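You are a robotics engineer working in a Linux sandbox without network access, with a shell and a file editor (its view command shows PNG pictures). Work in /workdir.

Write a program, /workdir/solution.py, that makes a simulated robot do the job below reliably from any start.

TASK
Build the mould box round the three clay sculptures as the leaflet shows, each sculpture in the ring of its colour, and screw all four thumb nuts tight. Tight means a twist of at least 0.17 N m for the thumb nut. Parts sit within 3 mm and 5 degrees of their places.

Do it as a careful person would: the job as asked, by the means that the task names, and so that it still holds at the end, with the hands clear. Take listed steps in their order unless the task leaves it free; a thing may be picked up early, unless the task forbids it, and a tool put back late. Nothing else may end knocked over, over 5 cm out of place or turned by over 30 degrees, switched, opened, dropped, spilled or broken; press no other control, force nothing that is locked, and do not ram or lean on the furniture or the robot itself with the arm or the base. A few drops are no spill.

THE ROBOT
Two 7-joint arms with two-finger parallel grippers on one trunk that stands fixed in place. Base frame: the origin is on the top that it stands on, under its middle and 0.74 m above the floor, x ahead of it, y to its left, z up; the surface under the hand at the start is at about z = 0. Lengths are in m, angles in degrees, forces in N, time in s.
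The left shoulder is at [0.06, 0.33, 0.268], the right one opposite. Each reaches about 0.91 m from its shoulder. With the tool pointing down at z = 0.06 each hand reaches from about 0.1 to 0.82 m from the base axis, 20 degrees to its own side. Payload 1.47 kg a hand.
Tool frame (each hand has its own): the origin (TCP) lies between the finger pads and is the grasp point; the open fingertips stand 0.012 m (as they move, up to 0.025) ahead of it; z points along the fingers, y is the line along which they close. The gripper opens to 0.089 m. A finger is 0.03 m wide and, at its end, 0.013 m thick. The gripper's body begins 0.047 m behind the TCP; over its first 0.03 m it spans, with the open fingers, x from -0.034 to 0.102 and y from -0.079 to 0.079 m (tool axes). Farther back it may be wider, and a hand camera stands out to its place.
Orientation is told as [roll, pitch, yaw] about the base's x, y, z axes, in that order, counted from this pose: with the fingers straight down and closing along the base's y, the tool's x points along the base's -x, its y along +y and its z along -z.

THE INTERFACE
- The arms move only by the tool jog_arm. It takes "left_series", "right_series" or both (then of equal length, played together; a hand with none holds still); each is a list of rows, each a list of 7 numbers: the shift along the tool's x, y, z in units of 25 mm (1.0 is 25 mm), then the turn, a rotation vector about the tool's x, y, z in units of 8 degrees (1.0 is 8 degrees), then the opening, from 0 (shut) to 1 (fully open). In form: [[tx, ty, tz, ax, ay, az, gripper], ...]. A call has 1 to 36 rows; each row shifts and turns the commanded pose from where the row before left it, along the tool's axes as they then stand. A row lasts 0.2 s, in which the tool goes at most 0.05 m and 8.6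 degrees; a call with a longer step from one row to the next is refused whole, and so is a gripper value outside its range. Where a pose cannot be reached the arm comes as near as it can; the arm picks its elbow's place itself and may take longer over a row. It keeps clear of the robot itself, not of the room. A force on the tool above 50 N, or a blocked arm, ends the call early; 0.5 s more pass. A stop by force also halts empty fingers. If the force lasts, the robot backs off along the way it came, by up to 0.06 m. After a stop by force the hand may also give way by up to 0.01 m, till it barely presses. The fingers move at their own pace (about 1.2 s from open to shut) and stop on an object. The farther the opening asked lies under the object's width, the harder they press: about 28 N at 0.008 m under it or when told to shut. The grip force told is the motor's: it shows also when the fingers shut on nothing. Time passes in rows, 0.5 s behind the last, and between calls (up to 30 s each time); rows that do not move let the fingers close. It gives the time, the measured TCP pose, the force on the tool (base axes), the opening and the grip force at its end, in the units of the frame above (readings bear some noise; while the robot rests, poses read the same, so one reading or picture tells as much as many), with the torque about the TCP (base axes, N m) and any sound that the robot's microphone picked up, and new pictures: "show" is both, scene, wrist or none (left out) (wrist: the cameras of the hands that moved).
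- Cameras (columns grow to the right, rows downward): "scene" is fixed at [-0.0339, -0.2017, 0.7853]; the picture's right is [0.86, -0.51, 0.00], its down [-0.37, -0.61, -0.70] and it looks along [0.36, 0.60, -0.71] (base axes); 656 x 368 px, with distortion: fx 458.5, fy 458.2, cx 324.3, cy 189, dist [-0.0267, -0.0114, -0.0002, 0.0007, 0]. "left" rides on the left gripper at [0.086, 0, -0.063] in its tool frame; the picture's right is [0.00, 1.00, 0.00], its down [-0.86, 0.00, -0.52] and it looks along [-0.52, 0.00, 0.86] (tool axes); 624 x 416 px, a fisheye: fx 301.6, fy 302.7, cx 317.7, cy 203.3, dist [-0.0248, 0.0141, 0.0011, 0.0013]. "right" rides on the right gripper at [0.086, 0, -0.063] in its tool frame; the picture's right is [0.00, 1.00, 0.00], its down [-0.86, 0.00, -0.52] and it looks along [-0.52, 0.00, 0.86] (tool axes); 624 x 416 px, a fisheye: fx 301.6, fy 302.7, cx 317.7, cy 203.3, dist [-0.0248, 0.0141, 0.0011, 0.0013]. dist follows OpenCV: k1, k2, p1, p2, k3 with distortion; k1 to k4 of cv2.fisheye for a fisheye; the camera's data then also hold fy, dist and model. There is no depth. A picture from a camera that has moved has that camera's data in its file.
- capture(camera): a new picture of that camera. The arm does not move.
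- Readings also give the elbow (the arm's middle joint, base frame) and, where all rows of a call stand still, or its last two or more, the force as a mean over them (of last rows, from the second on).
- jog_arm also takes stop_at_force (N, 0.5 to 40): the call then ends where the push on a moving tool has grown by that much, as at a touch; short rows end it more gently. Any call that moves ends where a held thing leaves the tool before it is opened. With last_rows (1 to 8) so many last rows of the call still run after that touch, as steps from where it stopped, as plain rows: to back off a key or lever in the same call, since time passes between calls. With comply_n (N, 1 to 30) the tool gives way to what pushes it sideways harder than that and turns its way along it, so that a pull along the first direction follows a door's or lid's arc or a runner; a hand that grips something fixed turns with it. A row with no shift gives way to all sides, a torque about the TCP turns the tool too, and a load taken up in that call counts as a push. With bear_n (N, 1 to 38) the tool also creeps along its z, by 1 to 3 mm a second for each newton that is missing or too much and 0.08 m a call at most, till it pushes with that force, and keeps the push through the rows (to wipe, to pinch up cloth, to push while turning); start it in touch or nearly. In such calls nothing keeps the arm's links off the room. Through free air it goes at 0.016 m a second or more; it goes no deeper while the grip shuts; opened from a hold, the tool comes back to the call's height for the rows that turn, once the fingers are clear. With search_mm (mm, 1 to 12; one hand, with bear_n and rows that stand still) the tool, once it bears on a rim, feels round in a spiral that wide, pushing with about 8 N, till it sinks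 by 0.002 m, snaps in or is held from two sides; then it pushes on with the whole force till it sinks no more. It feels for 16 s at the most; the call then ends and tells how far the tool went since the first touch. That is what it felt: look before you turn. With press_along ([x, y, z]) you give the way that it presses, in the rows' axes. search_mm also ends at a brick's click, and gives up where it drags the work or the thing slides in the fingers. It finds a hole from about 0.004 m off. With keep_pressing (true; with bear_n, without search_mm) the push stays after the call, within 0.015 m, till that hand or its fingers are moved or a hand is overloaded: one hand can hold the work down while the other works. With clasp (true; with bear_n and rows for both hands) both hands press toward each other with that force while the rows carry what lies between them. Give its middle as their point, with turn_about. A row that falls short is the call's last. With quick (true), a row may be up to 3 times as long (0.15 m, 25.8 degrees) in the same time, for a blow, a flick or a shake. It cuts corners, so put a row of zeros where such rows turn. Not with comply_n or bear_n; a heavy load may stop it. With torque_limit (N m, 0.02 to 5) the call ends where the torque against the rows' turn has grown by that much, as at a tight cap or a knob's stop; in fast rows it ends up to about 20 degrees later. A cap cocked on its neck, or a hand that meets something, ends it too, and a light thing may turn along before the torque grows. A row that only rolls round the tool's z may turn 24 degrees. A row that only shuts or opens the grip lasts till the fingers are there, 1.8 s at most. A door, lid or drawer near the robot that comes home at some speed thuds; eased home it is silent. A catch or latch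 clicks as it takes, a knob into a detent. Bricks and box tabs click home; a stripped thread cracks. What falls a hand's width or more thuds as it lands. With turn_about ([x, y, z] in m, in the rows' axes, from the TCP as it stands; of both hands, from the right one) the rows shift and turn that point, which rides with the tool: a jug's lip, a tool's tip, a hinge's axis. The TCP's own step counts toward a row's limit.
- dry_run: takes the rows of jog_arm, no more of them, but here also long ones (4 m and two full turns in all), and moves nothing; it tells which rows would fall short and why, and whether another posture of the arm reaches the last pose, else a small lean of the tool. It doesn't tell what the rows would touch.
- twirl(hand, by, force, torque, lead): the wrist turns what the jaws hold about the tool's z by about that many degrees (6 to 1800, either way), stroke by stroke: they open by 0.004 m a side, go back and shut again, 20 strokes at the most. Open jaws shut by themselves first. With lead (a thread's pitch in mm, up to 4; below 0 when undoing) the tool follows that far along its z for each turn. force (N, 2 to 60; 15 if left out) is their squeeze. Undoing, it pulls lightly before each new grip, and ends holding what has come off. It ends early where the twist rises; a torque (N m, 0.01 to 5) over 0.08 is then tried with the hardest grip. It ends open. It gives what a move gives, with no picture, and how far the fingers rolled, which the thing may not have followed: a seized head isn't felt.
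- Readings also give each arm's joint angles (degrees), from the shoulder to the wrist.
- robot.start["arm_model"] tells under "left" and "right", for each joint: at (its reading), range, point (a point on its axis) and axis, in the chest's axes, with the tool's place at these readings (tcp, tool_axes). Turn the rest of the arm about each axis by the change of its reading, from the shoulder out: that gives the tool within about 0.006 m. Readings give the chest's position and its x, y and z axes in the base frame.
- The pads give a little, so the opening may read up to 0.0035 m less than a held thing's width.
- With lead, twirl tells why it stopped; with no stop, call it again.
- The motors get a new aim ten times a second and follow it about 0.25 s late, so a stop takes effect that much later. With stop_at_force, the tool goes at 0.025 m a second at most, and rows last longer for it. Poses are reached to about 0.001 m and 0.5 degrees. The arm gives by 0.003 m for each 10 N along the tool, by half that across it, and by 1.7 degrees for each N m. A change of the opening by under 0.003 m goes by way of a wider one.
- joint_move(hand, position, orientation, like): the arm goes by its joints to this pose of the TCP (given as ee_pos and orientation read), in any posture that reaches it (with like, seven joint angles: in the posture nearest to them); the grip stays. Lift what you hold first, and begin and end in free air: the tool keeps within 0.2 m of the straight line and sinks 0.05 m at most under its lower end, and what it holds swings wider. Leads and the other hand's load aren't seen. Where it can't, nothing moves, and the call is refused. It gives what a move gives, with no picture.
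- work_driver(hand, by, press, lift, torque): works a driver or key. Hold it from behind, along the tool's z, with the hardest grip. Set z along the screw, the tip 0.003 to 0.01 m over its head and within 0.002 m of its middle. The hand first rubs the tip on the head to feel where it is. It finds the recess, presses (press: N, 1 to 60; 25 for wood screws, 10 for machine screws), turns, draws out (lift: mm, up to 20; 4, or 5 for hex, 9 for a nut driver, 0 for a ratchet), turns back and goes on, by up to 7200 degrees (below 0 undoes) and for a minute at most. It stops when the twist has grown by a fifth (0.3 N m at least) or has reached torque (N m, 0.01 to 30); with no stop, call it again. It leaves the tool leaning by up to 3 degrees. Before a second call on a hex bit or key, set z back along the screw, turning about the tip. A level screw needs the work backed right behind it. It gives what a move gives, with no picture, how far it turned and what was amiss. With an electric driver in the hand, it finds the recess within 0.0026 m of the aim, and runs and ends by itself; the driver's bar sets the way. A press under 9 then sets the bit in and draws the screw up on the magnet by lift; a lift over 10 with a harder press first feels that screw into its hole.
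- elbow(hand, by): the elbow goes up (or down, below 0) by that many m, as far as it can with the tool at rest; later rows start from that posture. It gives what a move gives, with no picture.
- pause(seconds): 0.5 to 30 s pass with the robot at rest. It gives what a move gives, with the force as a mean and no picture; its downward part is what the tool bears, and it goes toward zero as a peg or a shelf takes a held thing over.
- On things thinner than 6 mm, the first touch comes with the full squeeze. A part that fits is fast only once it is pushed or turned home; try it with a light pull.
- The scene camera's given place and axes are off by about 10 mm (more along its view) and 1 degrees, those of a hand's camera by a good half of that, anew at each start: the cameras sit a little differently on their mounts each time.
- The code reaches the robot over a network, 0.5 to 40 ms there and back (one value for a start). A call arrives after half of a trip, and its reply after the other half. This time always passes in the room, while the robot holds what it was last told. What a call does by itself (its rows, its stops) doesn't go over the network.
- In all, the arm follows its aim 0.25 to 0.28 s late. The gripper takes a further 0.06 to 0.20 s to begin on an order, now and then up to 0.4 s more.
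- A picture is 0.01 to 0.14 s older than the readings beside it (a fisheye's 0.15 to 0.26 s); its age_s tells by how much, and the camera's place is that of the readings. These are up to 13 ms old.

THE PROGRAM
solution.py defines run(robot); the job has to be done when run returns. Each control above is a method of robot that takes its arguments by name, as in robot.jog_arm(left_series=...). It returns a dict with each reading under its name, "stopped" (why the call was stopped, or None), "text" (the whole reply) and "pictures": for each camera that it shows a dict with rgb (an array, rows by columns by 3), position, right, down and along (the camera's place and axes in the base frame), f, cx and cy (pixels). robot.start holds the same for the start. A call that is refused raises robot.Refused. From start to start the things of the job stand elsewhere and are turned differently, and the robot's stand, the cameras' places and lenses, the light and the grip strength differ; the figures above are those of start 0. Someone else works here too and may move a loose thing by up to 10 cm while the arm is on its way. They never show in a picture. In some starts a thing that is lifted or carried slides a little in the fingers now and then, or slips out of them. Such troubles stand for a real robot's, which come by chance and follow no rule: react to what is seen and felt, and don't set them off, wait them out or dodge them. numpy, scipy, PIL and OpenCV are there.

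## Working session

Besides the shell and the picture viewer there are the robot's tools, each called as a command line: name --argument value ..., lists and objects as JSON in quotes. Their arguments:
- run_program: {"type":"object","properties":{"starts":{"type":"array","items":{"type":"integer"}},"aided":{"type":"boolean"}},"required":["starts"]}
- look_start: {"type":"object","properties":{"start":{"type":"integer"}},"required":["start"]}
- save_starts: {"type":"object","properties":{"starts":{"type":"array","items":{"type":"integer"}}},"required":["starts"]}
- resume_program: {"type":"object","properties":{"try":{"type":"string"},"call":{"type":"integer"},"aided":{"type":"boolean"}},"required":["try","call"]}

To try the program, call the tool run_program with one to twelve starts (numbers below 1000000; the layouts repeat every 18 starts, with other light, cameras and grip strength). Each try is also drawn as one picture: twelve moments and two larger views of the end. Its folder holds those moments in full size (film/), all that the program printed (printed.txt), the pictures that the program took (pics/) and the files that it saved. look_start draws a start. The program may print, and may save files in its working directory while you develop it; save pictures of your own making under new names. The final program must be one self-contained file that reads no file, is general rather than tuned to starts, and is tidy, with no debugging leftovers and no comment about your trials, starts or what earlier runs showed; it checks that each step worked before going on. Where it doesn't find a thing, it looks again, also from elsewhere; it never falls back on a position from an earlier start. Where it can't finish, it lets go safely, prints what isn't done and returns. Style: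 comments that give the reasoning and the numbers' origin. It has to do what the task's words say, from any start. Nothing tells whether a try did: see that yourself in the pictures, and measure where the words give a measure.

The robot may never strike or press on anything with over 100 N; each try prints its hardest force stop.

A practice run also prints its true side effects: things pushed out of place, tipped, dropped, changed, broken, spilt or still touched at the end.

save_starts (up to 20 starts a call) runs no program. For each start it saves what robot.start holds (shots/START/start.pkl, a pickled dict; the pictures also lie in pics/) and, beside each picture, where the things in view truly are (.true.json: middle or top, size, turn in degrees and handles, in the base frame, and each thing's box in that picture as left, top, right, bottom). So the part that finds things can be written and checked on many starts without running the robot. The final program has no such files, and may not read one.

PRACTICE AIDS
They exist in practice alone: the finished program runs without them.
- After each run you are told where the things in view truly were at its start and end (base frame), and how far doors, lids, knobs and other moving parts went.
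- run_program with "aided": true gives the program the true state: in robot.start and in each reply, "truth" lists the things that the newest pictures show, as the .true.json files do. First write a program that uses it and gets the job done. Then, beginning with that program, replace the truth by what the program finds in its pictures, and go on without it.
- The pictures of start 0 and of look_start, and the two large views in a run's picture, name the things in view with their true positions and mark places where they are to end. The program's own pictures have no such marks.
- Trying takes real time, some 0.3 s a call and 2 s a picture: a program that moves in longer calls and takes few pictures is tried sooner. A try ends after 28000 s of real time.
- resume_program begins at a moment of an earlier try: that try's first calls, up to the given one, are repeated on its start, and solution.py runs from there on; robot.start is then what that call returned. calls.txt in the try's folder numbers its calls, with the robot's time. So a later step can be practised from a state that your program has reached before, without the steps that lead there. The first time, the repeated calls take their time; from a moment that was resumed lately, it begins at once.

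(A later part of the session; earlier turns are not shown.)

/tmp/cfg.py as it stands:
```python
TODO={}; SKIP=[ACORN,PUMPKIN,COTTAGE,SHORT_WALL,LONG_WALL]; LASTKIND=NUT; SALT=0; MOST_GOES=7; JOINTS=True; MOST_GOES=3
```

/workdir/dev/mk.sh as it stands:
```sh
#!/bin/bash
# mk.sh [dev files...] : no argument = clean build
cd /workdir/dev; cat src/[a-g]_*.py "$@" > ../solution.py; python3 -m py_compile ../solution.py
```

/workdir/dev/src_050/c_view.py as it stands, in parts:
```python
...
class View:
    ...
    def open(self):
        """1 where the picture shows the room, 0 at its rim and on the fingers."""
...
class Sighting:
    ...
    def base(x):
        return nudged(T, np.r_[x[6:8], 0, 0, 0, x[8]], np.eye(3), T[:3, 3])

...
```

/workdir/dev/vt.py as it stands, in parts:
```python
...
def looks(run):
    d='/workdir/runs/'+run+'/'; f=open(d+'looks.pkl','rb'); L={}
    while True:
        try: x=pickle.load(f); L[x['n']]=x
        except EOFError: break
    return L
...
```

```bash
cd /workdir/dev; cat src/g_*.py | tail -n +420; cat spy.py drops.py cfg.sh x8.py
```

```text
            # A slip says nothing against the pose; anything else does.
            if held is None or hand.opening > 2:
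                self.blocked.append(tried)
            if held is not None:
                self.put_back(part, held, origin, grasp)
            raise
        finally:
            self.withdraw(grasp.opening)
        done = any(seat is goal for goal in seats)
        if done or part.kind.period:
            self.inspect(part, seat, 2.5 if done else 4)
        else:
            # At a rest a round part may have rolled, sunk or righted itself.
            part.lose()
        return seat

    def prop_up(self, part):
        """A wall that has toppled against another in the rack leaves no room for a finger
        between them. Pinching the two together stands it up on the rack's top, from where it
        sticks out above the other. Returns whether that was done."""
        hand, scene, plan = self.hand, self.scene, None
        for other in scene.racked(part):
            points = apply(inverse(place_of(other)) @ place_of(part), part.kind.surface)
            height = min(points[:, 2].max(), 80) - 15
            crest = points[points[:, 2] > height]
            if np.abs(crest[:, 1]).min() < 8 and np.abs(crest[:, 1]).max() < 25:
                middle = np.clip(crest[:, 0].mean(), -35, 35), 5 * np.sign(points[:, 1].mean()), height
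                plan = self.plan(other, pinches([middle], [Y, -Y], 20, [0], 10),
                                 [Seat(None, place_of(other), 0)], scene.room(other, part))
                break
        if not plan:
            return False
        try:
            self.hover(other, plan.grasp)
            tool = place_of(other) @ plan.grasp.tool
            # It only swings in while its foot is lifted; two short lifts keep the other wall in its slot.
            for _ in range(2):
                if not hand.line_up(tool, within=0.9):
                    break
                hand.set_grip(0)
                hand.follow(straight(hand.aim, shifted(hand.aim, (SLOT - 3) * Z), 3), still=3)
                hand.feel(tool, force=2.5, step=1.5)
                hand.set_grip(plan.grasp.opening)
        finally:
            self.withdraw(plan.grasp.opening)
        return True

    def shove(self, part):
        """Moves a part that cannot be gripped toward the open, in a way not tried before."""
        hand, floor = self.hand, self.scene.floor()
        for tool, shift, on_top in shoves(hand, self.scene.room(part), part.kind, place_of(part)):
            if any(top == on_top and angle_between(shift, other) < 20 and norm(tool[:3, 3] - at) < 30
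                   for at, other, top in self.shoved):
                continue
            way = hand.way(hand.aim, raised(tool, OVER_LOOSE), floor)
            if hand.can_follow(way + [tool] + straight(tool, shifted(tool, shift))):
                break
        else:
            self.shoved.clear()
            return
        self.shoved.append((tool[:3, 3], shift, on_top))
        hand.set_grip(0)
        hand.go(way)
        try:
            touched = not hand.line_up(tool, within=0.9) or hand.settle(shifted(tool, -15 * on_top * Z), 2)
            if touched and on_top:
                hand.follow(straight(hand.aim, shifted(hand.aim, shift), norm(shift) / 30),
                            bear_n=2.5, stop_at_force=2 * TOUCH)
            elif not touched:
                # No part takes over 1 N to slide, but a wooden stand might go at 3 N.
                hand.feel(shifted(hand.aim, shift), force=2.2, step=5)
        finally:
            self.withdraw(0)

    def park(self):
        """Leaves the hand open, high above the work."""
        hand = self.hand
        hand.follow(straight(hand.aim, raised(hand.aim, self.scene.floor() + 70)))

    # ------------------------------------------------------------ screwing

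    def stroke_ends(self):
        """The twists between which the upright hand can roll where it is."""
        hand = self.hand
        return [next((twist for twist in np.linspace(most, hand.twist, 11)
                      if hand.can_follow(hand.rolling(twist, 20))), hand.twist) for most in (-30, -330)]

    def wind_back(self, twist):
        self.hand.set_grip(NUT_OPENING)
        self.hand.follow(self.hand.rolling(twist, 23.9))

    def run_down(self, first, last):
        """Turns the nut between the fingers clockwise, in strokes between these twists, till it bears."""
        hand, turned, needed = self.hand, 0, 360 * THREAD / PITCH
        while first - last > 45 and turned < needed + 900:
            if hand.twist - last < 45:
                self.wind_back(first)
            hand.set_grip(0)
            if abs(hand.opening - NUT_WIDTH) > 3.5:
                raise Setback("the thumb nut is not between the fingers")
            # A light push starts the thread. Fast strokes stop late, so the last turn is slower.
            options = {"bear_n": 3} if turned < 200 else {}
            turned += hand.twist - last
            stroke = hand.rolling(last, 23.9 if turned < needed - 360 else 10)
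            stopped = hand.follow(stroke, torque_limit=0.12, **options)
            if stopped == "out of reach":
                last = hand.twist + 20
            elif stopped:
                return

    def nip_up(self, first, last):
        """Turns the nut on till it has borne the torque three times. The pads meet its twelve
        sides askew, so one stop may come 9 degrees, some 0.07 N m, too early."""
        hand, borne = self.hand, 0
        # Where the wrist cannot roll all round, twirl gets one stroke at a time from the middle.
        by = 720 if first - last >= 300 else max((first - last) / 2 - 15, 30)
        for count in range(18):
            self.wind_back((first + last) / 2 + 10 * (count % 3))
            reply = hand.note(self.robot.twirl(hand=hand.side, by=by, force=20, torque=TIGHT, lead=PITCH))
            hand.aim, stopped = hand.pose, reply["stopped"] or ""
            if "twist" in stopped or "too hard" in stopped:
                borne += 1
            elif stopped and "no room" not in stopped:
                raise Setback(f"the thumb nut could not be turned ({stopped})")
            if borne == 3:
                return
        # After one stop, strokes without another have slipped on a nut that is tight.
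        if not borne:
            raise Setback("the thumb nut did not get tight")

    def draw_out(self, away):
        """Slides the whole box about this way over the table, holding it by its frame."""
        hand, scene = self.hand, self.scene
        base, frame = scene.base, scene.of_kind(FRAME)[0]
        room, plate = scene.room(base), apply(place_of(base), box_surface(BASE.blocks[0], 5))
        shift = min((turn(angle * Z) @ away / np.cos(np.radians(angle)) for angle in (0, 15, -15, 30, -30)),
                    key=lambda shift: np.count_nonzero(room.height(plate + 1.2 * shift)))
        plan = self.plan(frame, FRAME.grasps, [Seat(None, place_of(frame), 0)], scene.room(frame))
        if not plan:
            raise Setback("the box stands too close to the arm")
        try:
            self.hover(frame, plan.grasp)
            self.pick(frame, plan.grasp)
            start, goal = hand.pose, shifted(hand.aim, shift)
            # It is heavy: a tug of 20 N moves it by only about 4 mm.
            for _ in range(int(norm(shift) / 3) + 1):
                if not hand.feel(goal, force=20, step=3):
                    break
            base.put(shifted(place_of(base), (hand.pose - start)[:3, 3] * (1, 1, 0)))
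        finally:
            self.withdraw(plan.grasp.opening)

    def tighten(self, nut, seat):
        hand = self.hand
        outward = (place_of(seat)[:3, 3] - hand.shoulder) * (1, 1, 0)
        if norm(outward) < ROOM_TO_ROLL:
            self.draw_out((ROOM_TO_ROLL + 14 - norm(outward)) * unit(outward))
            self.check_carrier(self.look_twice([hand.aim, hand.aside(hand.aim)]), seat, [])
        # The fingers keep their height, and still cover the nut when it is down.
        grip = place_of(seat)[:3, 3] + fingertip(NUT_WIDTH) * Z
        twist = next((t for t in (-180, -150, -210, -120, -240, -90, -270) if hand.can_follow(
            hand.way(hand.aim, hand.upright(grip, t), self.scene.floor(), coarse=4))), None)
        if twist is None:
            raise Setback("the thumb nut is out of reach of the upright hand")
        grip, hand.asked = hand.upright(grip, twist), NUT_OPENING + 4
        try:
            hand.go(hand.way(hand.aim, shifted(grip, 20 * Z), self.scene.floor()))
            if not hand.line_up(grip) or hand.feel(grip):
                raise Setback("the fingers touched something above the thumb nut")
            first, last = self.stroke_ends()
            self.run_down(first, last)
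            self.nip_up(first, last)
        finally:
            self.withdraw(NUT_OPENING + 4)
        self.inspect(nut, seat._replace(offset=shifted(seat.offset, -THREAD * Z)), 2)

    # ------------------------------------------------------------ the leaflet's steps

    def fit_part(self, part, seats, may_wait):
        """Gets the part into one of the seats, whatever happens on the way, and
        returns that seat. Returns None if it is hemmed in and may wait."""
        unsure, hemmed_in, propped, self.blocked, self.shoved = False, False, 0, [], []
        for attempt in range(MOST_GOES):
            try:
                if hemmed_in:
                    hemmed_in = False
                    propped = propped + 1 if propped < 2 and self.prop_up(part) else 0
                    if not propped:
                        if may_wait:
                            return None
                        self.shove(part)
                seat = self.look_again(part, seats, attempt) if unsure or not part.known else None
                if not part.known:
                    raise Lost(f"the {part.kind.name} was not found")
                if not any(seat is goal for goal in seats):
                    seat, unsure = self.transfer(part, seats), False
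                if any(seat is goal for goal in seats):
                    if part.kind is NUT:
                        self.tighten(part, seat)
                    return seat
            except Setback as setback:
                print(f"{part.kind.name}: {setback}")
                unsure, hemmed_in = True, isinstance(setback, HemmedIn)
        raise Lost(f"the {part.kind.name} could not be fitted")

    def fill(self, kind, carrier, places, lead):
        """Puts a part of this kind in each of the places, the easiest first. One
        that is hemmed in waits till the others are out of its way."""
        waiting, put_off = self.scene.of_kind(kind), []
        seats = [Seat(carrier, T @ A, lead) for T in places for A in kind.same]

        def rank(part):
            return part in put_off, part.known and self.effort(kind, place_of(part), seats, self.scene.room(part))

        while waiting:
            part = min(waiting, key=rank)
            seat = self.fit_part(part, seats, len(waiting) > 1 and part not in put_off)
            if seat is None:
                put_off.append(part)
                continue
            waiting.remove(part)
            taken = apply(seat.offset, kind.middle)
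            seats = [other for other in seats if norm(apply(other.offset, kind.middle) - taken) > 10]

    def steps(self):
        """The leaflet's steps as (kind, what it goes on, places there, lead)."""
        base, frame = self.scene.base, self.scene.of_kind(FRAME)[0]
        sculptures = ((ACORN, "brown"), (PUMPKIN, "orange"), (COTTAGE, "red"))
        return [*((kind, base, [pose((*RINGS[ring][0], PLATE_TOP))], PEG_HEIGHT) for kind, ring in sculptures),
                (POST, base, [pose((*rod, PLATE_TOP), yaw) for rod, yaw in RODS.items()], ROD_TOP - PLATE_TOP),
                (SHORT_WALL, base, [pose((x, 0, PLATE_TOP), 90) for x in (-78, 78)], POST_TOP - PLATE_TOP),
                (LONG_WALL, base, [pose((0, y, PLATE_TOP)) for y in (-52, 52)], POST_TOP - PLATE_TOP),
                (FRAME, base, [pose((0, 0, POST_TOP))], ROD_TOP - POST_TOP),
                (NUT, base, [pose((*rod, FRAME_TOP + THREAD)) for rod in RODS], ROD_TOP - FRAME_TOP - THREAD),
                (FUNNEL, frame, [pose((*FUNNEL_HOLE, 8 - STEM))], STEM),
                (PIN, frame, [pose((*PIN_HOLE, 8 - STEM))], STEM)]


def run(robot):
    job = Job(robot)
    steps = job.steps()
    try:
        job.prepare()
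        while steps:
            job.fill(*steps[0])
            del steps[0]
        print("The mould box is built.")
    except (Lost, Setback, robot.Refused) as trouble:
        print(f"Stopped, as {trouble}. Not done: {', '.join(step[0].name for step in steps)}.")
    job.park()


import pickle as _pk, time as _time, traceback as _tb
np.set_printoptions(suppress=True, precision=2, linewidth=220, legacy='1.25')
_log = open('log.txt', 'w'); _looks = open('looks.pkl', 'wb')
def log(*a): print(*a, file=_log, flush=True)
NAMES={'mould box base':BASE,'clay cottage':COTTAGE,'clay pumpkin':PUMPKIN,'clay acorn':ACORN,'corner post':POST,'short wall':SHORT_WALL,'long wall':LONG_WALL,'clamp frame':FRAME,'pouring funnel':FUNNEL,'depth pin':PIN,'thumb nut':NUT}
class Spy:
    def __init__(s, robot): s.r = robot; s.start = robot.start; s.Refused = robot.Refused; s.n = 0; s.truth = None; s.clock = 0
    def __getattr__(s, name):
        f = getattr(s.r, name)
        def call(**k):
            r = f(**k); s.n += 1
            if name == 'capture': s.truth = r.get('truth'); s.pic = r['pictures'][k['camera']]; log(f'  #{s.n} capture')
            elif name == 'dry_run':
                if 'every row' not in r['text']: log(f'  #{s.n} dry', r['text'][:230].replace('\n', ' | '))
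            else:
                side = k.get('hand') or ('right' if 'right_series' in k else 'left'); s.clock = r['clock']
                o = ' '.join((f'{a[0].upper()}{len(b)}' if a.endswith('series') else f'{a[:6]}={b}') for a, b in k.items() if a != 'press_along')
                g = lambda key: np.array(r[side + '_' + key])
                log(f'  #{s.n} {r["clock"]:.0f}s {name[:5]} {o} p{(g("ee_pos")*1000).round(1)} o{g("orientation")} F{np.array(r.get(side+"_mean force", g("ft_force"))).round(1)} T{g("wrist_torque")[2]} w{g("gripper_width")*1000:.1f}',
                    "J", np.array(r[side + "_joint angles"]).round().astype(int).tolist() if JOINTS else "",
                    ('STOP ' + r['stopped'].split('; the comm')[0].replace('the force on the tool changed by as much as was asked','force').replace('stopped in ','').replace('(left hand)','')) if r['stopped'] else '',
                    {a: b for a, b in r.items() if a not in ('stopped', 'text', 'clock', 'pictures', 'truth', 'chest position', 'chest axes', 'stops so far') and a.split('_', 1)[-1] not in ('ee_pos', 'orientation', 'ft_force', 'wrist_torque', 'gripper_width', 'gripper_force', 'joint angles', 'elbow', 'mean force') and 'joints allow' not in a and not a.startswith('stopped in')} or '')
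            return r
        return call
SPY = None; JOB = None; JOINTS = False
def desc(kind, T):
    P = apply(T, kind.surface); mid = apply(T, (kind.surface.min(0) + kind.surface.max(0)) / 2)
    s = f'{kind.name} {mid.round(1)} yaw {yaw_of(T):.1f} tilt {tilt_of(T):.1f}'
    ts = [t for t in SPY.truth or [] if NAMES.get(t['name']) is kind]
    if ts:
        t = min(ts, key=lambda t: norm(np.array(t['centre']) * 1000 - mid)); e = mid - np.array(t['centre']) * 1000
        s += f' | err {e.round(1)} yaw {t["yaw"]} tilt {t["tilt"]}' if kind is not NUT or norm(e) < 20 else ''
    return s
def wrapm(cls, name, after=None, before=None):
    f = getattr(cls, name)
    def g(self, *a, **k):
        if before: before(self, *a, **k)
        r = f(self, *a, **k)
        if after: after(r, self, *a, **k)
        return r
    setattr(cls, name, g)
_fit = fit; LAST = []
def fit(*a, **k):
    r = _fit(*a, **k); LAST.append(r); del LAST[:-40]; return r
def _looked(v, hand):
    v.n = SPY.n
    _pk.dump(dict(n=SPY.n, tool=v.tool, opening=v.opening, mount=hand.mount, truth=SPY.truth, things=[(t.kind.name, place_of(t) if t.known else None, t.carrier.kind.name if t.carrier else None) for t in JOB.scene.things]), _looks); _looks.flush()
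wrapm(Hand, 'look', _looked)
sup = lambda f: f'{f.support:.2f}/{f.points}'
wrapm(Scene, 'refit', lambda r, s, views, t, *a, **k: log('refit', r, sup(LAST[-1]), desc(t.kind, LAST[-1].pose)))
wrapm(Scene, 'find', lambda r, s, views, t: log('find', r, [sup(f) for f in LAST[-4:]], desc(t.kind, place_of(t)) if r else t.kind.name))
wrapm(Scene, 'hunt', lambda r, s, views, t: log('HUNT', r, [sup(f) for f in LAST[-4:]], desc(t.kind, place_of(t)) if r else [(x['centre'], x['tilt']) for x in SPY.truth or [] if NAMES.get(x['name']) is t.kind]))
wrapm(Job, 'confirm', lambda r, j, views, p, seat, *a, **k: log('confirm', r, sup(LAST[-1]), 'off', (apply(LAST[-1].pose, p.kind.middle) - apply(place_of(seat), p.kind.middle)).round(1), desc(p.kind, place_of(seat))))
def _held(r, j, p, held, seat, *a):
    d = r @ inverse(held); log('held', [sup(f) for f in LAST[-33:-32] + LAST[-4:]], 'moved', (r[:3, 3] - held[:3, 3]).round(1), turn_vector(d[:3, :3]).round(1), desc(p.kind, j.hand.pose @ r))
wrapm(Job, 'carry', _held)
wrapm(Job, 'choose', lambda r, j, p, seats: log(f'PLAN {p.kind.name} cost {r.cost:.1f}', 'goal' if any(r.seat is s for s in seats) else 'AIR' if r.seat.lead is None else f'REST tilt {tilt_of(place_of(r.seat)):.0f}', r.grasp.width, round(r.grasp.opening), j.hand.polar(place_of(p) @ r.grasp.entry).round(), j.hand.polar(place_of(r.seat) @ r.grasp.tool).round()))
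wrapm(Job, 'insert', lambda r, j, p, held, seat, *a: log('INSERTED', p.kind.name, r, (apply(j.hand.pose @ held, p.kind.middle) - apply(place_of(seat), p.kind.middle)).round(1)))
wrapm(Job, 'prepare', lambda r, j: log('mount', j.hand.mount[:3, 3], turn_vector(j.hand.mount[:3, :3])))
wrapm(Hand, 'feel', lambda r, h, *a, **k: r or log('     miss', (h.pose[:3, 3] - a[-1][:3, 3]).round(1), turn_vector(h.pose[:3, :3] @ a[-1][:3, :3].T).round(1)))
wrapm(Job, 'stroke_ends', lambda r, j: log('stroke ends', r))
wrapm(Job, 'fit_part', lambda r, j, p, seats, *a: log(f'DONE {r is not None} {p.kind.name} {SPY.clock:.0f}s cpu {_time.process_time():.0f}'))
_shoves = shoves
def shoves(*a):
    t = _time.process_time(); r = _shoves(*a); log('PLAN shoves', len(r), sum(x[2] for x in r), r and (r[0][0][:3, 3].round(), r[0][1].round(), r[0][2]), round(_time.process_time() - t)); return r
wrapm(Setback, '__init__', lambda r, e, *a: log('SETBACK', *a))
wrapm(Job, '__init__', lambda r, j, robot: globals().update(JOB=j))
_run = run
def run(robot):
    global SPY
    SPY = Spy(robot)
    try: _run(SPY)
    except StopIteration: print('test over')
    except Exception: log(_tb.format_exc()); print(_tb.format_exc()[-400:])


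# practice harness: let go of chosen parts on the way, to exercise the recovery
KMIN = 0; _rng = None; ARMED = False; DROPPED = set()
def _arm(j, p, held, seat):
    global ARMED, _rng
    _rng = _rng or np.random.default_rng(int(abs(SPY.start['left_ee_pos'][0]) * 1e5) + SALT)
    if id(p) not in DROPPED and TODO.get(p.kind, 0) > 0: DROPPED.add(id(p)); TODO[p.kind] -= 1; ARMED = True
wrapm(Job, 'carry', None, _arm)
_go = Hand.go
def _dropping(h, path, still=0):
    global ARMED
    if not ARMED: return _go(h, path, still)
    ARMED = False; k = min(int(_rng.integers(KMIN, 14)), len(path) - 1); part = path[:min(k + 4, 36)]; rows = h.rows(part, h.aim)
    for r in rows[k:]: r[6] = min(1, (h.opening + 16) / 89)
    h.note(h.robot.jog_arm(left_series=rows)); h.aim = h.pose; h.set_grip(0)
    raise Setback(f'DROP at row {k}/{len(path)} {path[k][:3, 3].round()}')
Hand.go = _dropping
_fill = Job.fill
def _filling(j, kind, *a):
    if kind in SKIP: return
    if FRAME in SKIP: Job.tighten = lambda *a: None
    try: _fill(j, kind, *a)
    except Lost as e: print('LOST', e); log('DONE LOST', e)
    if kind is LASTKIND: raise StopIteration
Job.fill = _filling
#!/bin/bash
# cfg.sh "TODO" "SKIP" LAST SALT [extra]
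cd /workdir/dev; echo "TODO={$1}; SKIP=[$2]; LASTKIND=$3; SALT=${4:-0}; MOST_GOES=7; $5" > /tmp/cfg.py; ./mk.sh spy.py drops.py /tmp/cfg.py

_f = Job.fill
def _f2(j, kind, carrier, places, lead):
    if kind is NUT:
        places = [min(places, key=lambda T: j.hand.polar(place_of(carrier) @ T)[0])]
        first = j.scene.of_kind(NUT)[0]; ok = Scene.of_kind
        Scene.of_kind = lambda s, k: [first] if k is NUT else ok(s, k)
    return _f(j, kind, carrier, places, lead)
Job.fill = _f2
wrapm(Job, 'draw_out', lambda r, j, a: log('DRAWN', a.round(), place_of(j.scene.base)[:3, 3]))
def true_yaw(j):
    t = j.robot.r.capture(camera='left').get('truth') or []
    return [(x['yaw'], x['centre'][2]) for x in t if x['name'] == 'thumb nut' and x['centre'][2] > 0.1], [x['yaw'] for x in t if 'base' in x['name']], len(t)
def yaw(j, tag):
    h = j.hand; t = true_yaw(j)
    if not t[0]:
        low = h.aim; h.follow([shifted(low, 40 * Z)], still=1); t = true_yaw(j); h.line_up(low); h.feel(low)
    log('YAW', tag, t)
def step(j, twist, torque):
    h = j.hand; j.wind_back(twist)
    r = h.note(j.robot.twirl(hand='left', by=135, force=20, torque=torque, lead=PITCH)); h.aim = h.pose
    yaw(j, (torque, r['fingers rolled'], r['strokes'], (r['stopped'] or '')[:50], r.get('heard')))
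    return r['stopped']
def _before(j, first, last):
    j.hand.set_grip(NUT_OPENING); yaw(j, 'after run down')
    if abs(place_of(j.scene.base)[1, 3]) < 200:
        for _ in range(10):
            if step(j, -180, 0.07): break
        step(j, -180, 0.12); step(j, -180, 0.17)
def _measure(r, j, first, last):
    middle = (first + last) / 2; yaw(j, 'after nip up')
    for phase, torque in ((15, 0.25), (7, 0.25), (22, 0.25), (0, 0.32), (0, 0.42)): step(j, middle + phase, torque)
wrapm(Job, 'nip_up', _measure, _before)
def _end(*a): raise StopIteration
wrapm(Job, 'tighten', _end)
```

```bash
cd /workdir/dev; cat src/d_*.py
```

```text
# ---------------------------------------------------------------- moving a hand

ROW_SHIFT, ROW_TURN = 45.0, 8.3      # just under what one row may do
MOST_ROWS = 36
# From the arm's model: the wrist joint lies this far behind the TCP and toward
# the elbow, and the forearm's axis is bent down from the line between its joints.
WRIST_BEHIND, WRIST_ASIDE = 247.0, 76.0
UPPER_ARM, FOREARM, FOREARM_BEND = 298.0, 351.0, np.radians(12.75)
WRIST_POINTS = 62 * directions(120)
FOLDED = 150.0                       # shoulder to wrist; the elbow joint's range ends at 137
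FARTHEST_WRIST = 550.0               # in x; the table may stand against a wall
COLUMN_BERTH = 215.0                 # column, camera and 35 mm to spare
TOUCH = 7.0                          # N; a greater push would shove the loose base


class Setback(Exception):
    """A step did not work; the message says what was seen or felt."""


def hand_pose(place, yaw, lean=(0, 0, 0)):
    """Tool pose with the fingers down, then leant by a rotation vector."""
    return pose(place, axes=turn(lean) @ turn(yaw * Z) @ DOWN)


def yaw_and_lean(T):
    """The reverse of hand_pose."""
    axis = np.cross(-Z, T[:3, 2])
    lean = unit(axis) * angle_between(-Z, T[:3, 2])
    return yaw_of(turn(-lean) @ T[:3, :3] @ DOWN), lean


def offered(roll=0, back=0):
    """The right hand's pose for holding a part in mid-air: level and pointing to
    the left, where both arms reach with ease. Rolling turns its camera downward."""
    return hand_pose((300, 110 - back, 310), 180 - roll, 90 * X)


def squared(held, planned):
    """The pads centre and square a part; within their plane it stays as it was."""
    off = held @ inverse(planned)
    return pose(off[:3, 3] * (1, 0, 1), axes=turn(turn_vector(off[:3, :3]) * Y)) @ planned


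def run_up(T):
    """The shift from a grasp to where the fingers begin to slide onto the part. The hand
    comes straight down, but if its pads are not upright it must go the last bit along them."""
    return 30 * unit(Z - T[2, 1] * T[:3, 1]) * (abs(T[2, 1]) > 0.1)


def raised(T, height, load=np.zeros((0, 3))):
    """The tool pose above or below T at which the lowest point of the hand and
    its load is at this height."""
    lowest = apply(T, np.vstack([HAND_POINTS, finger_points(0, 0), load]))[:, 2].min()
    return shifted(T, (height - lowest) * Z)


def level_with(T, other):
    return shifted(T, (other[2, 3] - T[2, 3]) * Z)


def straight(start, end, step=ROW_SHIFT):
    """Poses, one per row, on the straight way from start to end."""
    shift, spin = end[:3, 3] - start[:3, 3], turn_vector(end[:3, :3] @ start[:3, :3].T)
    n = int(np.ceil(max(norm(shift) / step, norm(spin) / ROW_TURN, 1)))
    return [pose(start[:3, 3] + shift * i / n, axes=turn(spin * i / n) @ start[:3, :3])
            for i in range(1, n + 1)]


class Hand:
    """One arm. Rows are steps from the commanded pose, so `aim` keeps track of it."""

    def __init__(self, robot, side, readings):
        self.robot, self.side, self.readings = robot, side, readings
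        chest = np.array(readings["chest position"])
        self.shoulder = 1000 * (chest + readings["arm_model"][side]["point"][0])
        self.aim, self.asked = self.pose, self.opening
        self.mount = np.eye(4)
        self.backdrop = lambda points: 0      # height of what stands behind the work

    def read(self, name):
        return np.array(self.readings[f"{self.side}_{name}"], float)

    @property
    def pose(self):
        axes = Rotation.from_euler("xyz", self.read("orientation"), degrees=True).as_matrix()
        return pose(1000 * self.read("ee_pos"), axes=axes @ DOWN)

    @property
    def opening(self):
        return 1000 * float(self.read("gripper_width"))

    @property
    def force(self):
        return self.read("mean force" if f"{self.side}_mean force" in self.readings else "ft_force")

    @property
    def twist(self):
        return self.polar(self.aim)[3]

    def note(self, reply):
        """Keeps a reply's readings, which are those of both hands."""
        for side in ("left", "right"):
            self.readings.pop(f"{side}_mean force", None)
        self.readings.update(reply)
        return reply

    def rows(self, path, start):
        rows = []
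        for T in path:
            step, start = inverse(start) @ T, T
            rows.append([*(step[:3, 3] / 25).tolist(), *(turn_vector(step[:3, :3]) / 8).tolist(),
                         float(np.clip(self.asked / FULL_OPENING, 0, 1))])
        return rows

    def follow(self, path, still=0, **options):
        """Runs through the poses, then rests for `still` rows. Returns why it
        was stopped, or None."""
        path = path + [path[-1]] * still
        for i in range(0, len(path), MOST_ROWS):
            part = path[i:i + MOST_ROWS]
            series = {f"{self.side}_series": self.rows(part, self.aim)}
            reply = self.note(self.robot.jog_arm(**series, **options))
            stopped = reply["stopped"] or ("out of reach" if "out of reach" in reply["text"] else None)
            self.aim = self.pose if stopped or "bear_n" in options else part[-1]
            if stopped:
                return stopped
        return None

    def go(self, path, still=0):
        """A move through free air, which nothing should stop. In leaning far, the
        arm would swing its elbow down among the things, so it is raised on the way."""
        while path:
            leans = [angle_between(T[:3, 2], self.aim[:3, 2]) for T in path]
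            count = next((i for i, lean in enumerate(leans, 1) if lean > 20), len(path))
            piece, path = path[:count], path[count:]
            leaning = max(tilt_of(T @ pose(axes=DOWN)) for T in (self.aim, piece[-1])) > 20
            stopped = self.follow(piece, 0 if path or leaning else still)
            if leaning and not stopped:
                stopped = self.note(self.robot.elbow(hand=self.side, by=0.3))["stopped"]
            if stopped:
                raise Setback(stopped)

    def feel(self, *poses, force=TOUCH, step=10, still=1):
        """Goes slowly through the poses and stops at a touch. Returns whether it touched."""
        path = [self.aim]
        for T in poses:
            path += straight(path[-1], T, step)
        stopped = self.follow(path[1:], still, stop_at_force=force)
        if stopped and "force on the tool changed" not in stopped:
            raise Setback(stopped)
        return bool(stopped)

    def can_follow(self, path):
        if len(path) > MOST_ROWS:
            path = [path[i] for i in np.linspace(0, len(path) - 1, MOST_ROWS).astype(int)]
        reply = self.robot.dry_run(**{f"{self.side}_series": self.rows(path, self.aim)})
        return "fall short" not in reply["text"]

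    def polar(self, T):
        """Radius, azimuth, height and wrist turn about this arm's shoulder, and
        the lean. The wrist's stop is at turn 0, with the camera toward the
        shoulder, so the turn is counted from -360 to 0."""
        x, y = T[:2, 3] - self.shoulder[:2]
        azimuth = np.degrees(np.arctan2(y, x))
        yaw, lean = yaw_and_lean(T)
        return np.array([np.hypot(x, y), azimuth, T[2, 3], (yaw - azimuth) % 360 - 360,
                         *(turn(-azimuth * Z) @ lean)])

    def upright(self, place, twist):
        return hand_pose(place, self.polar(hand_pose(place, 0))[1] + twist)

    def from_polar(self, p):
        swing = turn(p[1] * Z)
        return hand_pose(self.shoulder * (1, 1, 0) + swing @ (p[0], 0, p[2]), p[1] + p[3], swing @ p[4:])

    def arc(self, start, end, coarse=1):
        """Poses that swing round the shoulder, never cross the wrist's stop,
        and bow out from the arm's own column."""
        a, b = self.polar(start), self.polar(end)
        change = b - a
        bow = min(max(COLUMN_BERTH - min(a[0], b[0]), 0), abs(change[1]) + abs(change[3]))
        shares = np.linspace(0, 1, 41)
        fine = a + shares[:, None] * change
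        if min(norm(a[4:]), norm(b[4:]), norm(change[4:])) > 20:
            # From one strong lean to another by way of upright, lest the wrist flip.
            fine[:, 4:] = np.abs(1 - 2 * shares[:, None]) * np.where(shares[:, None] < 0.5, a[4:], b[4:])
        fine[:, 0] += np.clip(COLUMN_BERTH - fine[:, 0], 0, bow * np.minimum(1, 5 * np.minimum(shares, 1 - shares)))
        poses = [self.from_polar(p) for p in fine]
        rows = np.cumsum([0] + [max(norm(Q[:3, 3] - P[:3, 3]) / ROW_SHIFT, 1e-6,
                                    norm(turn_vector(Q[:3, :3] @ P[:3, :3].T)) / ROW_TURN)
                                for P, Q in zip(poses, poses[1:])])
        marks = np.linspace(0, rows[-1], int(np.ceil(rows[-1] / coarse)) + 1)[1:]
        return [self.from_polar(np.array([np.interp(m, rows, column) for column in fine.T])) for m in marks]

    def way(self, start, end, floor, load=np.zeros((0, 3)), coarse=1):
        """Straight up till hand and load clear the height `floor`, round the
        shoulder, and straight down to `end`."""
        points = np.vstack([HAND_POINTS, finger_points(0, 0), load])
        top = -np.inf
        for T in [start] + self.arc(start, end, 2):
            placed = np.vstack([apply(T, points), self.wrist(T) + WRIST_POINTS])
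            top = max(top, T[2, 3] + np.max(np.maximum(floor, self.backdrop(placed)) - placed[:, 2]))
        first, last = (shifted(T, max(top - T[2, 3], 0) * Z) for T in (start, end))
        rise, sink = (straight(P, Q, ROW_SHIFT * coarse) if abs(P[2, 3] - Q[2, 3]) > 1 else []
                      for P, Q in ((start, first), (last, end)))
        return rise + self.arc(first, last, coarse) + sink

    def forearm(self, tools):
        """About where the wrist joint is and which way the forearm runs, with the
        elbow up, for each of an array of tool poses."""
        z = tools[..., :3, 2]
        behind = wrist = tools[..., :3, 3] - WRIST_BEHIND * z
        for _ in range(3):
            reach = wrist - self.shoulder
            span = norm(reach)
            corner = np.arccos(np.clip((span ** 2 + FOREARM ** 2 - UPPER_ARM ** 2) / (2 * span * FOREARM), -1, 1))
            slope = (np.arcsin((reach[..., 2] / span).clip(-1, 1)) - corner - FOREARM_BEND)[..., None]
            way = unit(reach * (1, 1, 0)) * np.cos(slope) + Z * np.sin(slope)
            wrist = behind - WRIST_ASIDE * unit(way - z * np.sum(way * z, -1)[..., None])
        return wrist, way

    def wrist(self, tool):
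        return self.forearm(tool)[0]

    def strain(self, tools):
        """How awkward each of an array of tool poses is; infinite if hopeless."""
        def angle(v, toward, zero):
            return np.degrees(np.arctan2(np.sum(v * toward, -1), np.sum(v * zero, -1)))

        y, z = tools[..., :3, 1], tools[..., :3, 2]
        wrist, forearm = self.forearm(tools)
        span, outward = norm(wrist - self.shoulder), unit((wrist - self.shoulder) * (1, 1, 0))
        radial = unit((tools[..., :3, 3] - self.shoulder) * (1, 1, 0))
        lean = np.degrees(np.arccos(np.clip(-z[..., 2], -1, 1)))
        roll = np.degrees(np.arcsin(np.abs(y[..., 2]).clip(0, 1)))
        twist = np.abs(angle(y, radial, np.cross(radial, Z)))
        # In line with the forearm the wrist flips over, so the tool has to pass that by.
        out, beside = angle(z, outward, -Z), np.degrees(np.arcsin(np.abs(np.cross(outward, z)[..., 2]).clip(0, 1)))
        bend = np.hypot(np.maximum(angle(forearm, outward, -Z) - out, 0), beside * 25 / np.maximum(out, 25))
        cost = (lean / 6 + roll / 3 + twist / 90 + np.maximum(twist - 125, 0) / 8 + np.maximum(22 - bend, 0) / 2
                + np.maximum(160 - span, 0) / 6 + np.maximum(span - 590, 0) / 8)
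        lowest = (tools[..., 2, :3] @ HAND_CORNERS.T).min(-1) + tools[..., 2, 3]
        return np.where((roll < 60) & (twist < 165) & (bend > 11) & (span > 112) & (span < 640)
                        & (lean < 92) & (lowest > 7) & (wrist[..., 0] < FARTHEST_WRIST), cost, np.inf)

    def unwind(self):
        """Brings an arm back to the usual posture if it has flipped its wrist or elbow,
        or is so near the wrist's stop that its pose does not tell on which side."""
        joints = self.read("joint angles")
        if abs(joints[2]) > 110 or joints[5] < -10 or abs(self.twist + 180) > 172:
            self.follow(straight(self.aim, raised(self.aim, 320)))
            x, y, z = (self.shoulder * (1, 1, 0) + (330, 0, 380)) / 1000
            with contextlib.suppress(self.robot.Refused):
                self.note(self.robot.joint_move(hand=self.side, position=[x, y, z], orientation=[0, 0, 180],
                                                like=[0, -25, 0, 110, 0, 90, 0]))
            self.aim = self.pose

    def make_room(self, T):
        """Close to the column the arm folds to its limit if the elbow is on top. With
        that swung aside, the wrist joint stands further from the shoulder."""
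        if norm(self.wrist(T) - self.shoulder) < FOLDED and abs(self.read("joint angles")[2]) < 25:
            self.note(self.robot.elbow(hand=self.side, by=-0.06))

    def line_up(self, T, point=(0, 0, 0), within=0.45):
        """Comes down to just over T. Joint friction leaves the tool up to 1 mm off
        its aim, differently for each way it moves, so the miss of a point in the
        tool frame is trimmed away while going down. Returns False at a touch."""
        self.make_room(T)
        for height in (9, 6, 3, 0):
            goal = shifted(T, height * Z)
            if self.feel(level_with(goal, max(goal, self.aim, key=lambda P: P[2, 3])), goal):
                return False
            miss = apply(goal, point) - apply(self.pose, point)
            self.aim = shifted(goal, -miss)
            if norm(miss[:2]) < within:
                break
        return True

    def settle(self, T, force=TOUCH):
        """Goes the last bit down to T, and on if joint friction has left the tool
        high. Returns whether it touched."""
        for _ in range(3):
            if self.feel(T, force=force, step=3):
                return True
            high = self.pose[2, 3] - T[2, 3]
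            if high < 1:
                break
            self.aim = shifted(T, high * Z)
        return False

    def aside(self, T):
        """A pose 70 mm beside T, for a second picture, toward the middle of the reach."""
        sides = [shifted(T, by * unit(T[:3, 1] * (1, 1, 0))) for by in (-70, 70)]
        return min(sides, key=lambda P: abs(self.polar(P)[0] - 330))

    def rolling(self, twist, step):
        """Poses that turn the upright tool to this twist, `step` degrees a row at most."""
        angle = self.twist - twist
        n = int(abs(angle) / step) + 1
        return [self.aim @ pose(yaw=angle * i / n) for i in range(1, n + 1)]

    def set_grip(self, opening):
        self.asked = opening
        return self.follow([self.aim])

    def holds(self, grasp):
        """The pads give, so a grip reads up to 3.5 mm under the part's width."""
        return abs(self.opening - grasp.width) <= 3.5

    def look(self):
        picture = self.robot.capture(camera=self.side)["pictures"][self.side]
        return View(picture, self.mount, self.pose, self.opening)
```

```bash
cd /workdir/dev; cat > /tmp/py.py <<'E'
import sys,glob,pickle,numpy as np
def load(f):
    out=[]
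    with open(f,'rb') as h:
        while True:
            try: out.append(pickle.load(h))
            except Exception: break
    return out
RODS={(-78,-52):0,(78,-52):90,(78,52):180,(-78,52):-90}
def state(tr,base):
    c=np.array(base['centre'][:2])*1000; a=np.radians(base['yaw']); R=np.array([[np.cos(a),np.sin(a)],[-np.sin(a),np.cos(a)]])
    posts={}; n={'short wall':0,'long wall':0,'clamp frame':0,'thumb nut':0}
    for t in tr:
        p=R@(np.array(t['centre'][:2])*1000-c)
        if abs(p[0])<90 and abs(p[1])<70:
            if t['name']=='corner post' and abs(t['centre'][2]-.054)<.002:
                k=min(RODS,key=lambda r:np.hypot(*(p-r))); posts[k]=round((t['yaw']-base['yaw']+45)%90-45,1)
            elif t['name'] in n and (abs(t['centre'][2]-.054)<.002 or .095<t['centre'][2]<.1 or .107<t['centre'][2]<.111): n[t['name']]+=1
    return [posts.get(k) for k in RODS],list(n.values())
if __name__=='__main__':
  for f in sorted(sum([glob.glob(f'/workdir/runs/{a}/looks.pkl') for a in sys.argv[1:]],[])):
    L=load(f); last=None; base=None; lines=[]
    for l in L:
        tr=l['truth'] or []
        b=[t for t in tr if 'base' in t['name']]
        if not b: continue
        s=state(tr,b[0])
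        if any(x is not None for x in s[0]) and s!=last: lines.append(f"  #{l['n']} base {b[0]['yaw']} posts {s[0]} n {s[1]}"); last=s
    if lines: print(f.split('/')[-2]); print('\n'.join(lines))
E
cp /tmp/py.py py.py; for r in ../runs/*/looks.pkl; do echo -n "$(basename $(dirname $r)):$(grep -c 'DONE True' $(dirname $r)/log.txt) "; done
```

```text
013_start1:0 013_start3:0 014_start3:0 014_start6:0 015_start1:0 015_start3:0 015_start6:0 016_start1:0 016_start13:0 016_start3:0 016_start6:0 017_start0:0 017_start2:0 017_start5:0 018_start0:0 018_start2:0 018_start5:0 021_start0:0 021_start5:0 022_start5:2 024_start0:5 025_start0:3 026_start2:6 027_start8:8 028_start25:0 028_start27:18 028_start35:18 031_start61:18 031_start64:18 031_start67:18 033_start65:18 033_start69:17 033_start70:15 034_start72:8 034_start75:5 035_start70:4 035_start75:5 036_start70:3 036_start75:1 037_start70:2 037_start72:1 037_start75:5 038_start72:0 038_start75:1 039_start90:5 039_start93:8 042_start116:0 043_start116:2 043_start117:3 044_start8:0 045_start111:3 045_start113:3 045_start115:3 045_start116:3 046_start110:9 046_start113:8 047_start110:5 047_start113:5 048_start103:5 048_start110:5 048_start113:5 049_start103:5 049_start104:5 049_start113:5 
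```

```bash
cd /workdir/dev; python3 py.py '031_start6*' '028_start27' 046_start110 | cut -c1-110 | head -230
```

```text
028_start27
  #186 base -91.0 posts [0.0, None, None, None] n [0, 0, 0, 0]
  #213 base -91.0 posts [0.0, None, None, 0.0] n [0, 0, 0, 0]
  #244 base -91.0 posts [0.0, None, 0.0, 0.0] n [0, 0, 0, 0]
  #270 base -91.0 posts [0.0, 0.0, 0.0, 0.0] n [0, 0, 0, 0]
  #297 base -91.0 posts [0.0, -1.0, -2.0, 0.0] n [1, 0, 0, 0]
  #325 base -91.0 posts [-3.0, -1.0, -2.0, 0.0] n [2, 0, 0, 0]
  #351 base -91.0 posts [-3.0, -1.0, 0.0, -1.0] n [2, 1, 0, 0]
  #377 base -91.0 posts [-1.0, 0.0, 0.0, -1.0] n [2, 2, 0, 0]
  #403 base -91.0 posts [-1.0, 0.0, 0.0, -1.0] n [2, 2, 1, 0]
  #460 base -91.0 posts [-1.0, 0.0, -1.0, -1.0] n [2, 2, 1, 0]
  #614 base -92.0 posts [0.0, 1.0, 0.0, 0.0] n [2, 2, 1, 0]
  #692 base -92.0 posts [-1.0, 0.0, 0.0, -1.0] n [2, 2, 1, 1]
031_start61
  #199 base -96.0 posts [0.0, None, None, None] n [0, 0, 0, 0]
  #227 base -96.0 posts [0.0, None, None, 0.0] n [0, 0, 0, 0]
  #256 base -96.0 posts [0.0, None, 0.0, 0.0] n [0, 0, 0, 0]
  #284 base -96.0 posts [0.0, 0.0, 0.0, 0.0] n [0, 0, 0, 0]
  #309 base -96.0 posts [0.0, 2.0, 0.0, 0.0] n [1, 0, 0, 0]
  #334 base -96.0 posts [1.0, 2.0, 0.0, -1.0] n [2, 0, 0, 0]
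  #361 base -96.0 posts [0.0, 2.0, 0.0, -1.0] n [2, 1, 0, 0]
  #385 base -96.0 posts [0.0, 2.0, -1.0, 4.0] n [2, 2, 0, 0]
  #409 base -96.0 posts [0.0, 2.0, -1.0, 4.0] n [2, 2, 1, 0]
  #482 base -96.0 posts [0.0, 2.0, -1.0, 3.0] n [2, 2, 1, 0]
  #499 base -96.0 posts [0.0, 2.0, -1.0, 3.0] n [1, 2, 1, 1]
  #511 base -96.0 posts [0.0, 2.0, -1.0, 3.0] n [2, 2, 1, 0]
  #707 base -95.0 posts [-1.0, 1.0, -2.0, 3.0] n [2, 2, 1, 1]
031_start64
  #136 base -84.0 posts [None, None, None, 0.0] n [0, 0, 0, 0]
  #167 base -84.0 posts [0.0, None, None, 0.0] n [0, 0, 0, 0]
  #196 base -84.0 posts [0.0, None, 0.0, 0.0] n [0, 0, 0, 0]
  #225 base -84.0 posts [0.0, 0.0, 0.0, 0.0] n [0, 0, 0, 0]
  #249 base -84.0 posts [0.0, 1.0, -5.0, 0.0] n [1, 0, 0, 0]
  #273 base -84.0 posts [0.0, 1.0, -5.0, -2.0] n [2, 0, 0, 0]
  #303 base -84.0 posts [1.0, 0.0, -5.0, -2.0] n [2, 1, 0, 0]
  #331 base -84.0 posts [1.0, 0.0, 0.0, -1.0] n [2, 2, 0, 0]
  #358 base -84.0 posts [1.0, 0.0, 0.0, -1.0] n [2, 2, 1, 0]
  #432 base -84.0 posts [1.0, -1.0, 0.0, -1.0] n [2, 2, 1, 0]
  #471 base -84.0 posts [1.0, 0.0, 0.0, -1.0] n [2, 2, 1, 0]
  #517 base -85.0 posts [2.0, 0.0, 1.0, 0.0] n [2, 2, 1, 0]
  #601 base -85.0 posts [1.0, 0.0, 1.0, 0.0] n [2, 2, 1, 0]
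  #676 base -85.0 posts [2.0, 0.0, 1.0, 0.0] n [2, 2, 1, 1]
031_start67
  #166 base -94.0 posts [-1.0, None, None, None] n [0, 0, 0, 0]
  #194 base -94.0 posts [0.0, 0.0, None, None] n [0, 0, 0, 0]
  #219 base -94.0 posts [0.0, 0.0, None, 0.0] n [0, 0, 0, 0]
  #248 base -94.0 posts [0.0, 0.0, 0.0, 0.0] n [0, 0, 0, 0]
  #283 base -94.0 posts [0.0, -2.0, -1.0, 0.0] n [1, 0, 0, 0]
  #355 base -94.0 posts [-6.0, -2.0, -1.0, 2.0] n [2, 0, 0, 0]
  #382 base -95.0 posts [3.0, -3.0, -1.0, 2.0] n [2, 1, 0, 0]
  #408 base -95.0 posts [3.0, -3.0, 2.0, 1.0] n [2, 2, 0, 0]
  #437 base -95.0 posts [3.0, -3.0, 2.0, 1.0] n [2, 2, 1, 0]
  #596 base -95.0 posts [3.0, -4.0, 2.0, 1.0] n [2, 2, 1, 0]
  #684 base -95.0 posts [3.0, -4.0, 2.0, 1.0] n [2, 2, 1, 1]
  #722 base -96.0 posts [3.0, -3.0, 2.0, 1.0] n [2, 2, 1, 1]
046_start110
  #45 base -97.0 posts [0.0, None, None, None] n [0, 0, 0, 0]
  #73 base -97.0 posts [0.0, None, None, 0.0] n [0, 0, 0, 0]
  #102 base -97.0 posts [0.0, None, 0.0, 0.0] n [0, 0, 0, 0]
  #128 base -97.0 posts [0.0, 0.0, 0.0, 0.0] n [0, 0, 0, 0]
  #154 base -97.0 posts [0.0, 0.0, 0.0, 0.0] n [0, 0, 1, 0]
  #374 base -96.0 posts [0.0, 0.0, -1.0, 0.0] n [0, 0, 1, 0]
  #404 base -96.0 posts [0.0, -1.0, -1.0, 0.0] n [0, 0, 1, 0]
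  #425 base -97.0 posts [0.0, 0.0, 0.0, 0.0] n [0, 0, 1, 0]
  #485 base -97.0 posts [0.0, 0.0, 0.0, 0.0] n [0, 0, 1, 1]
```

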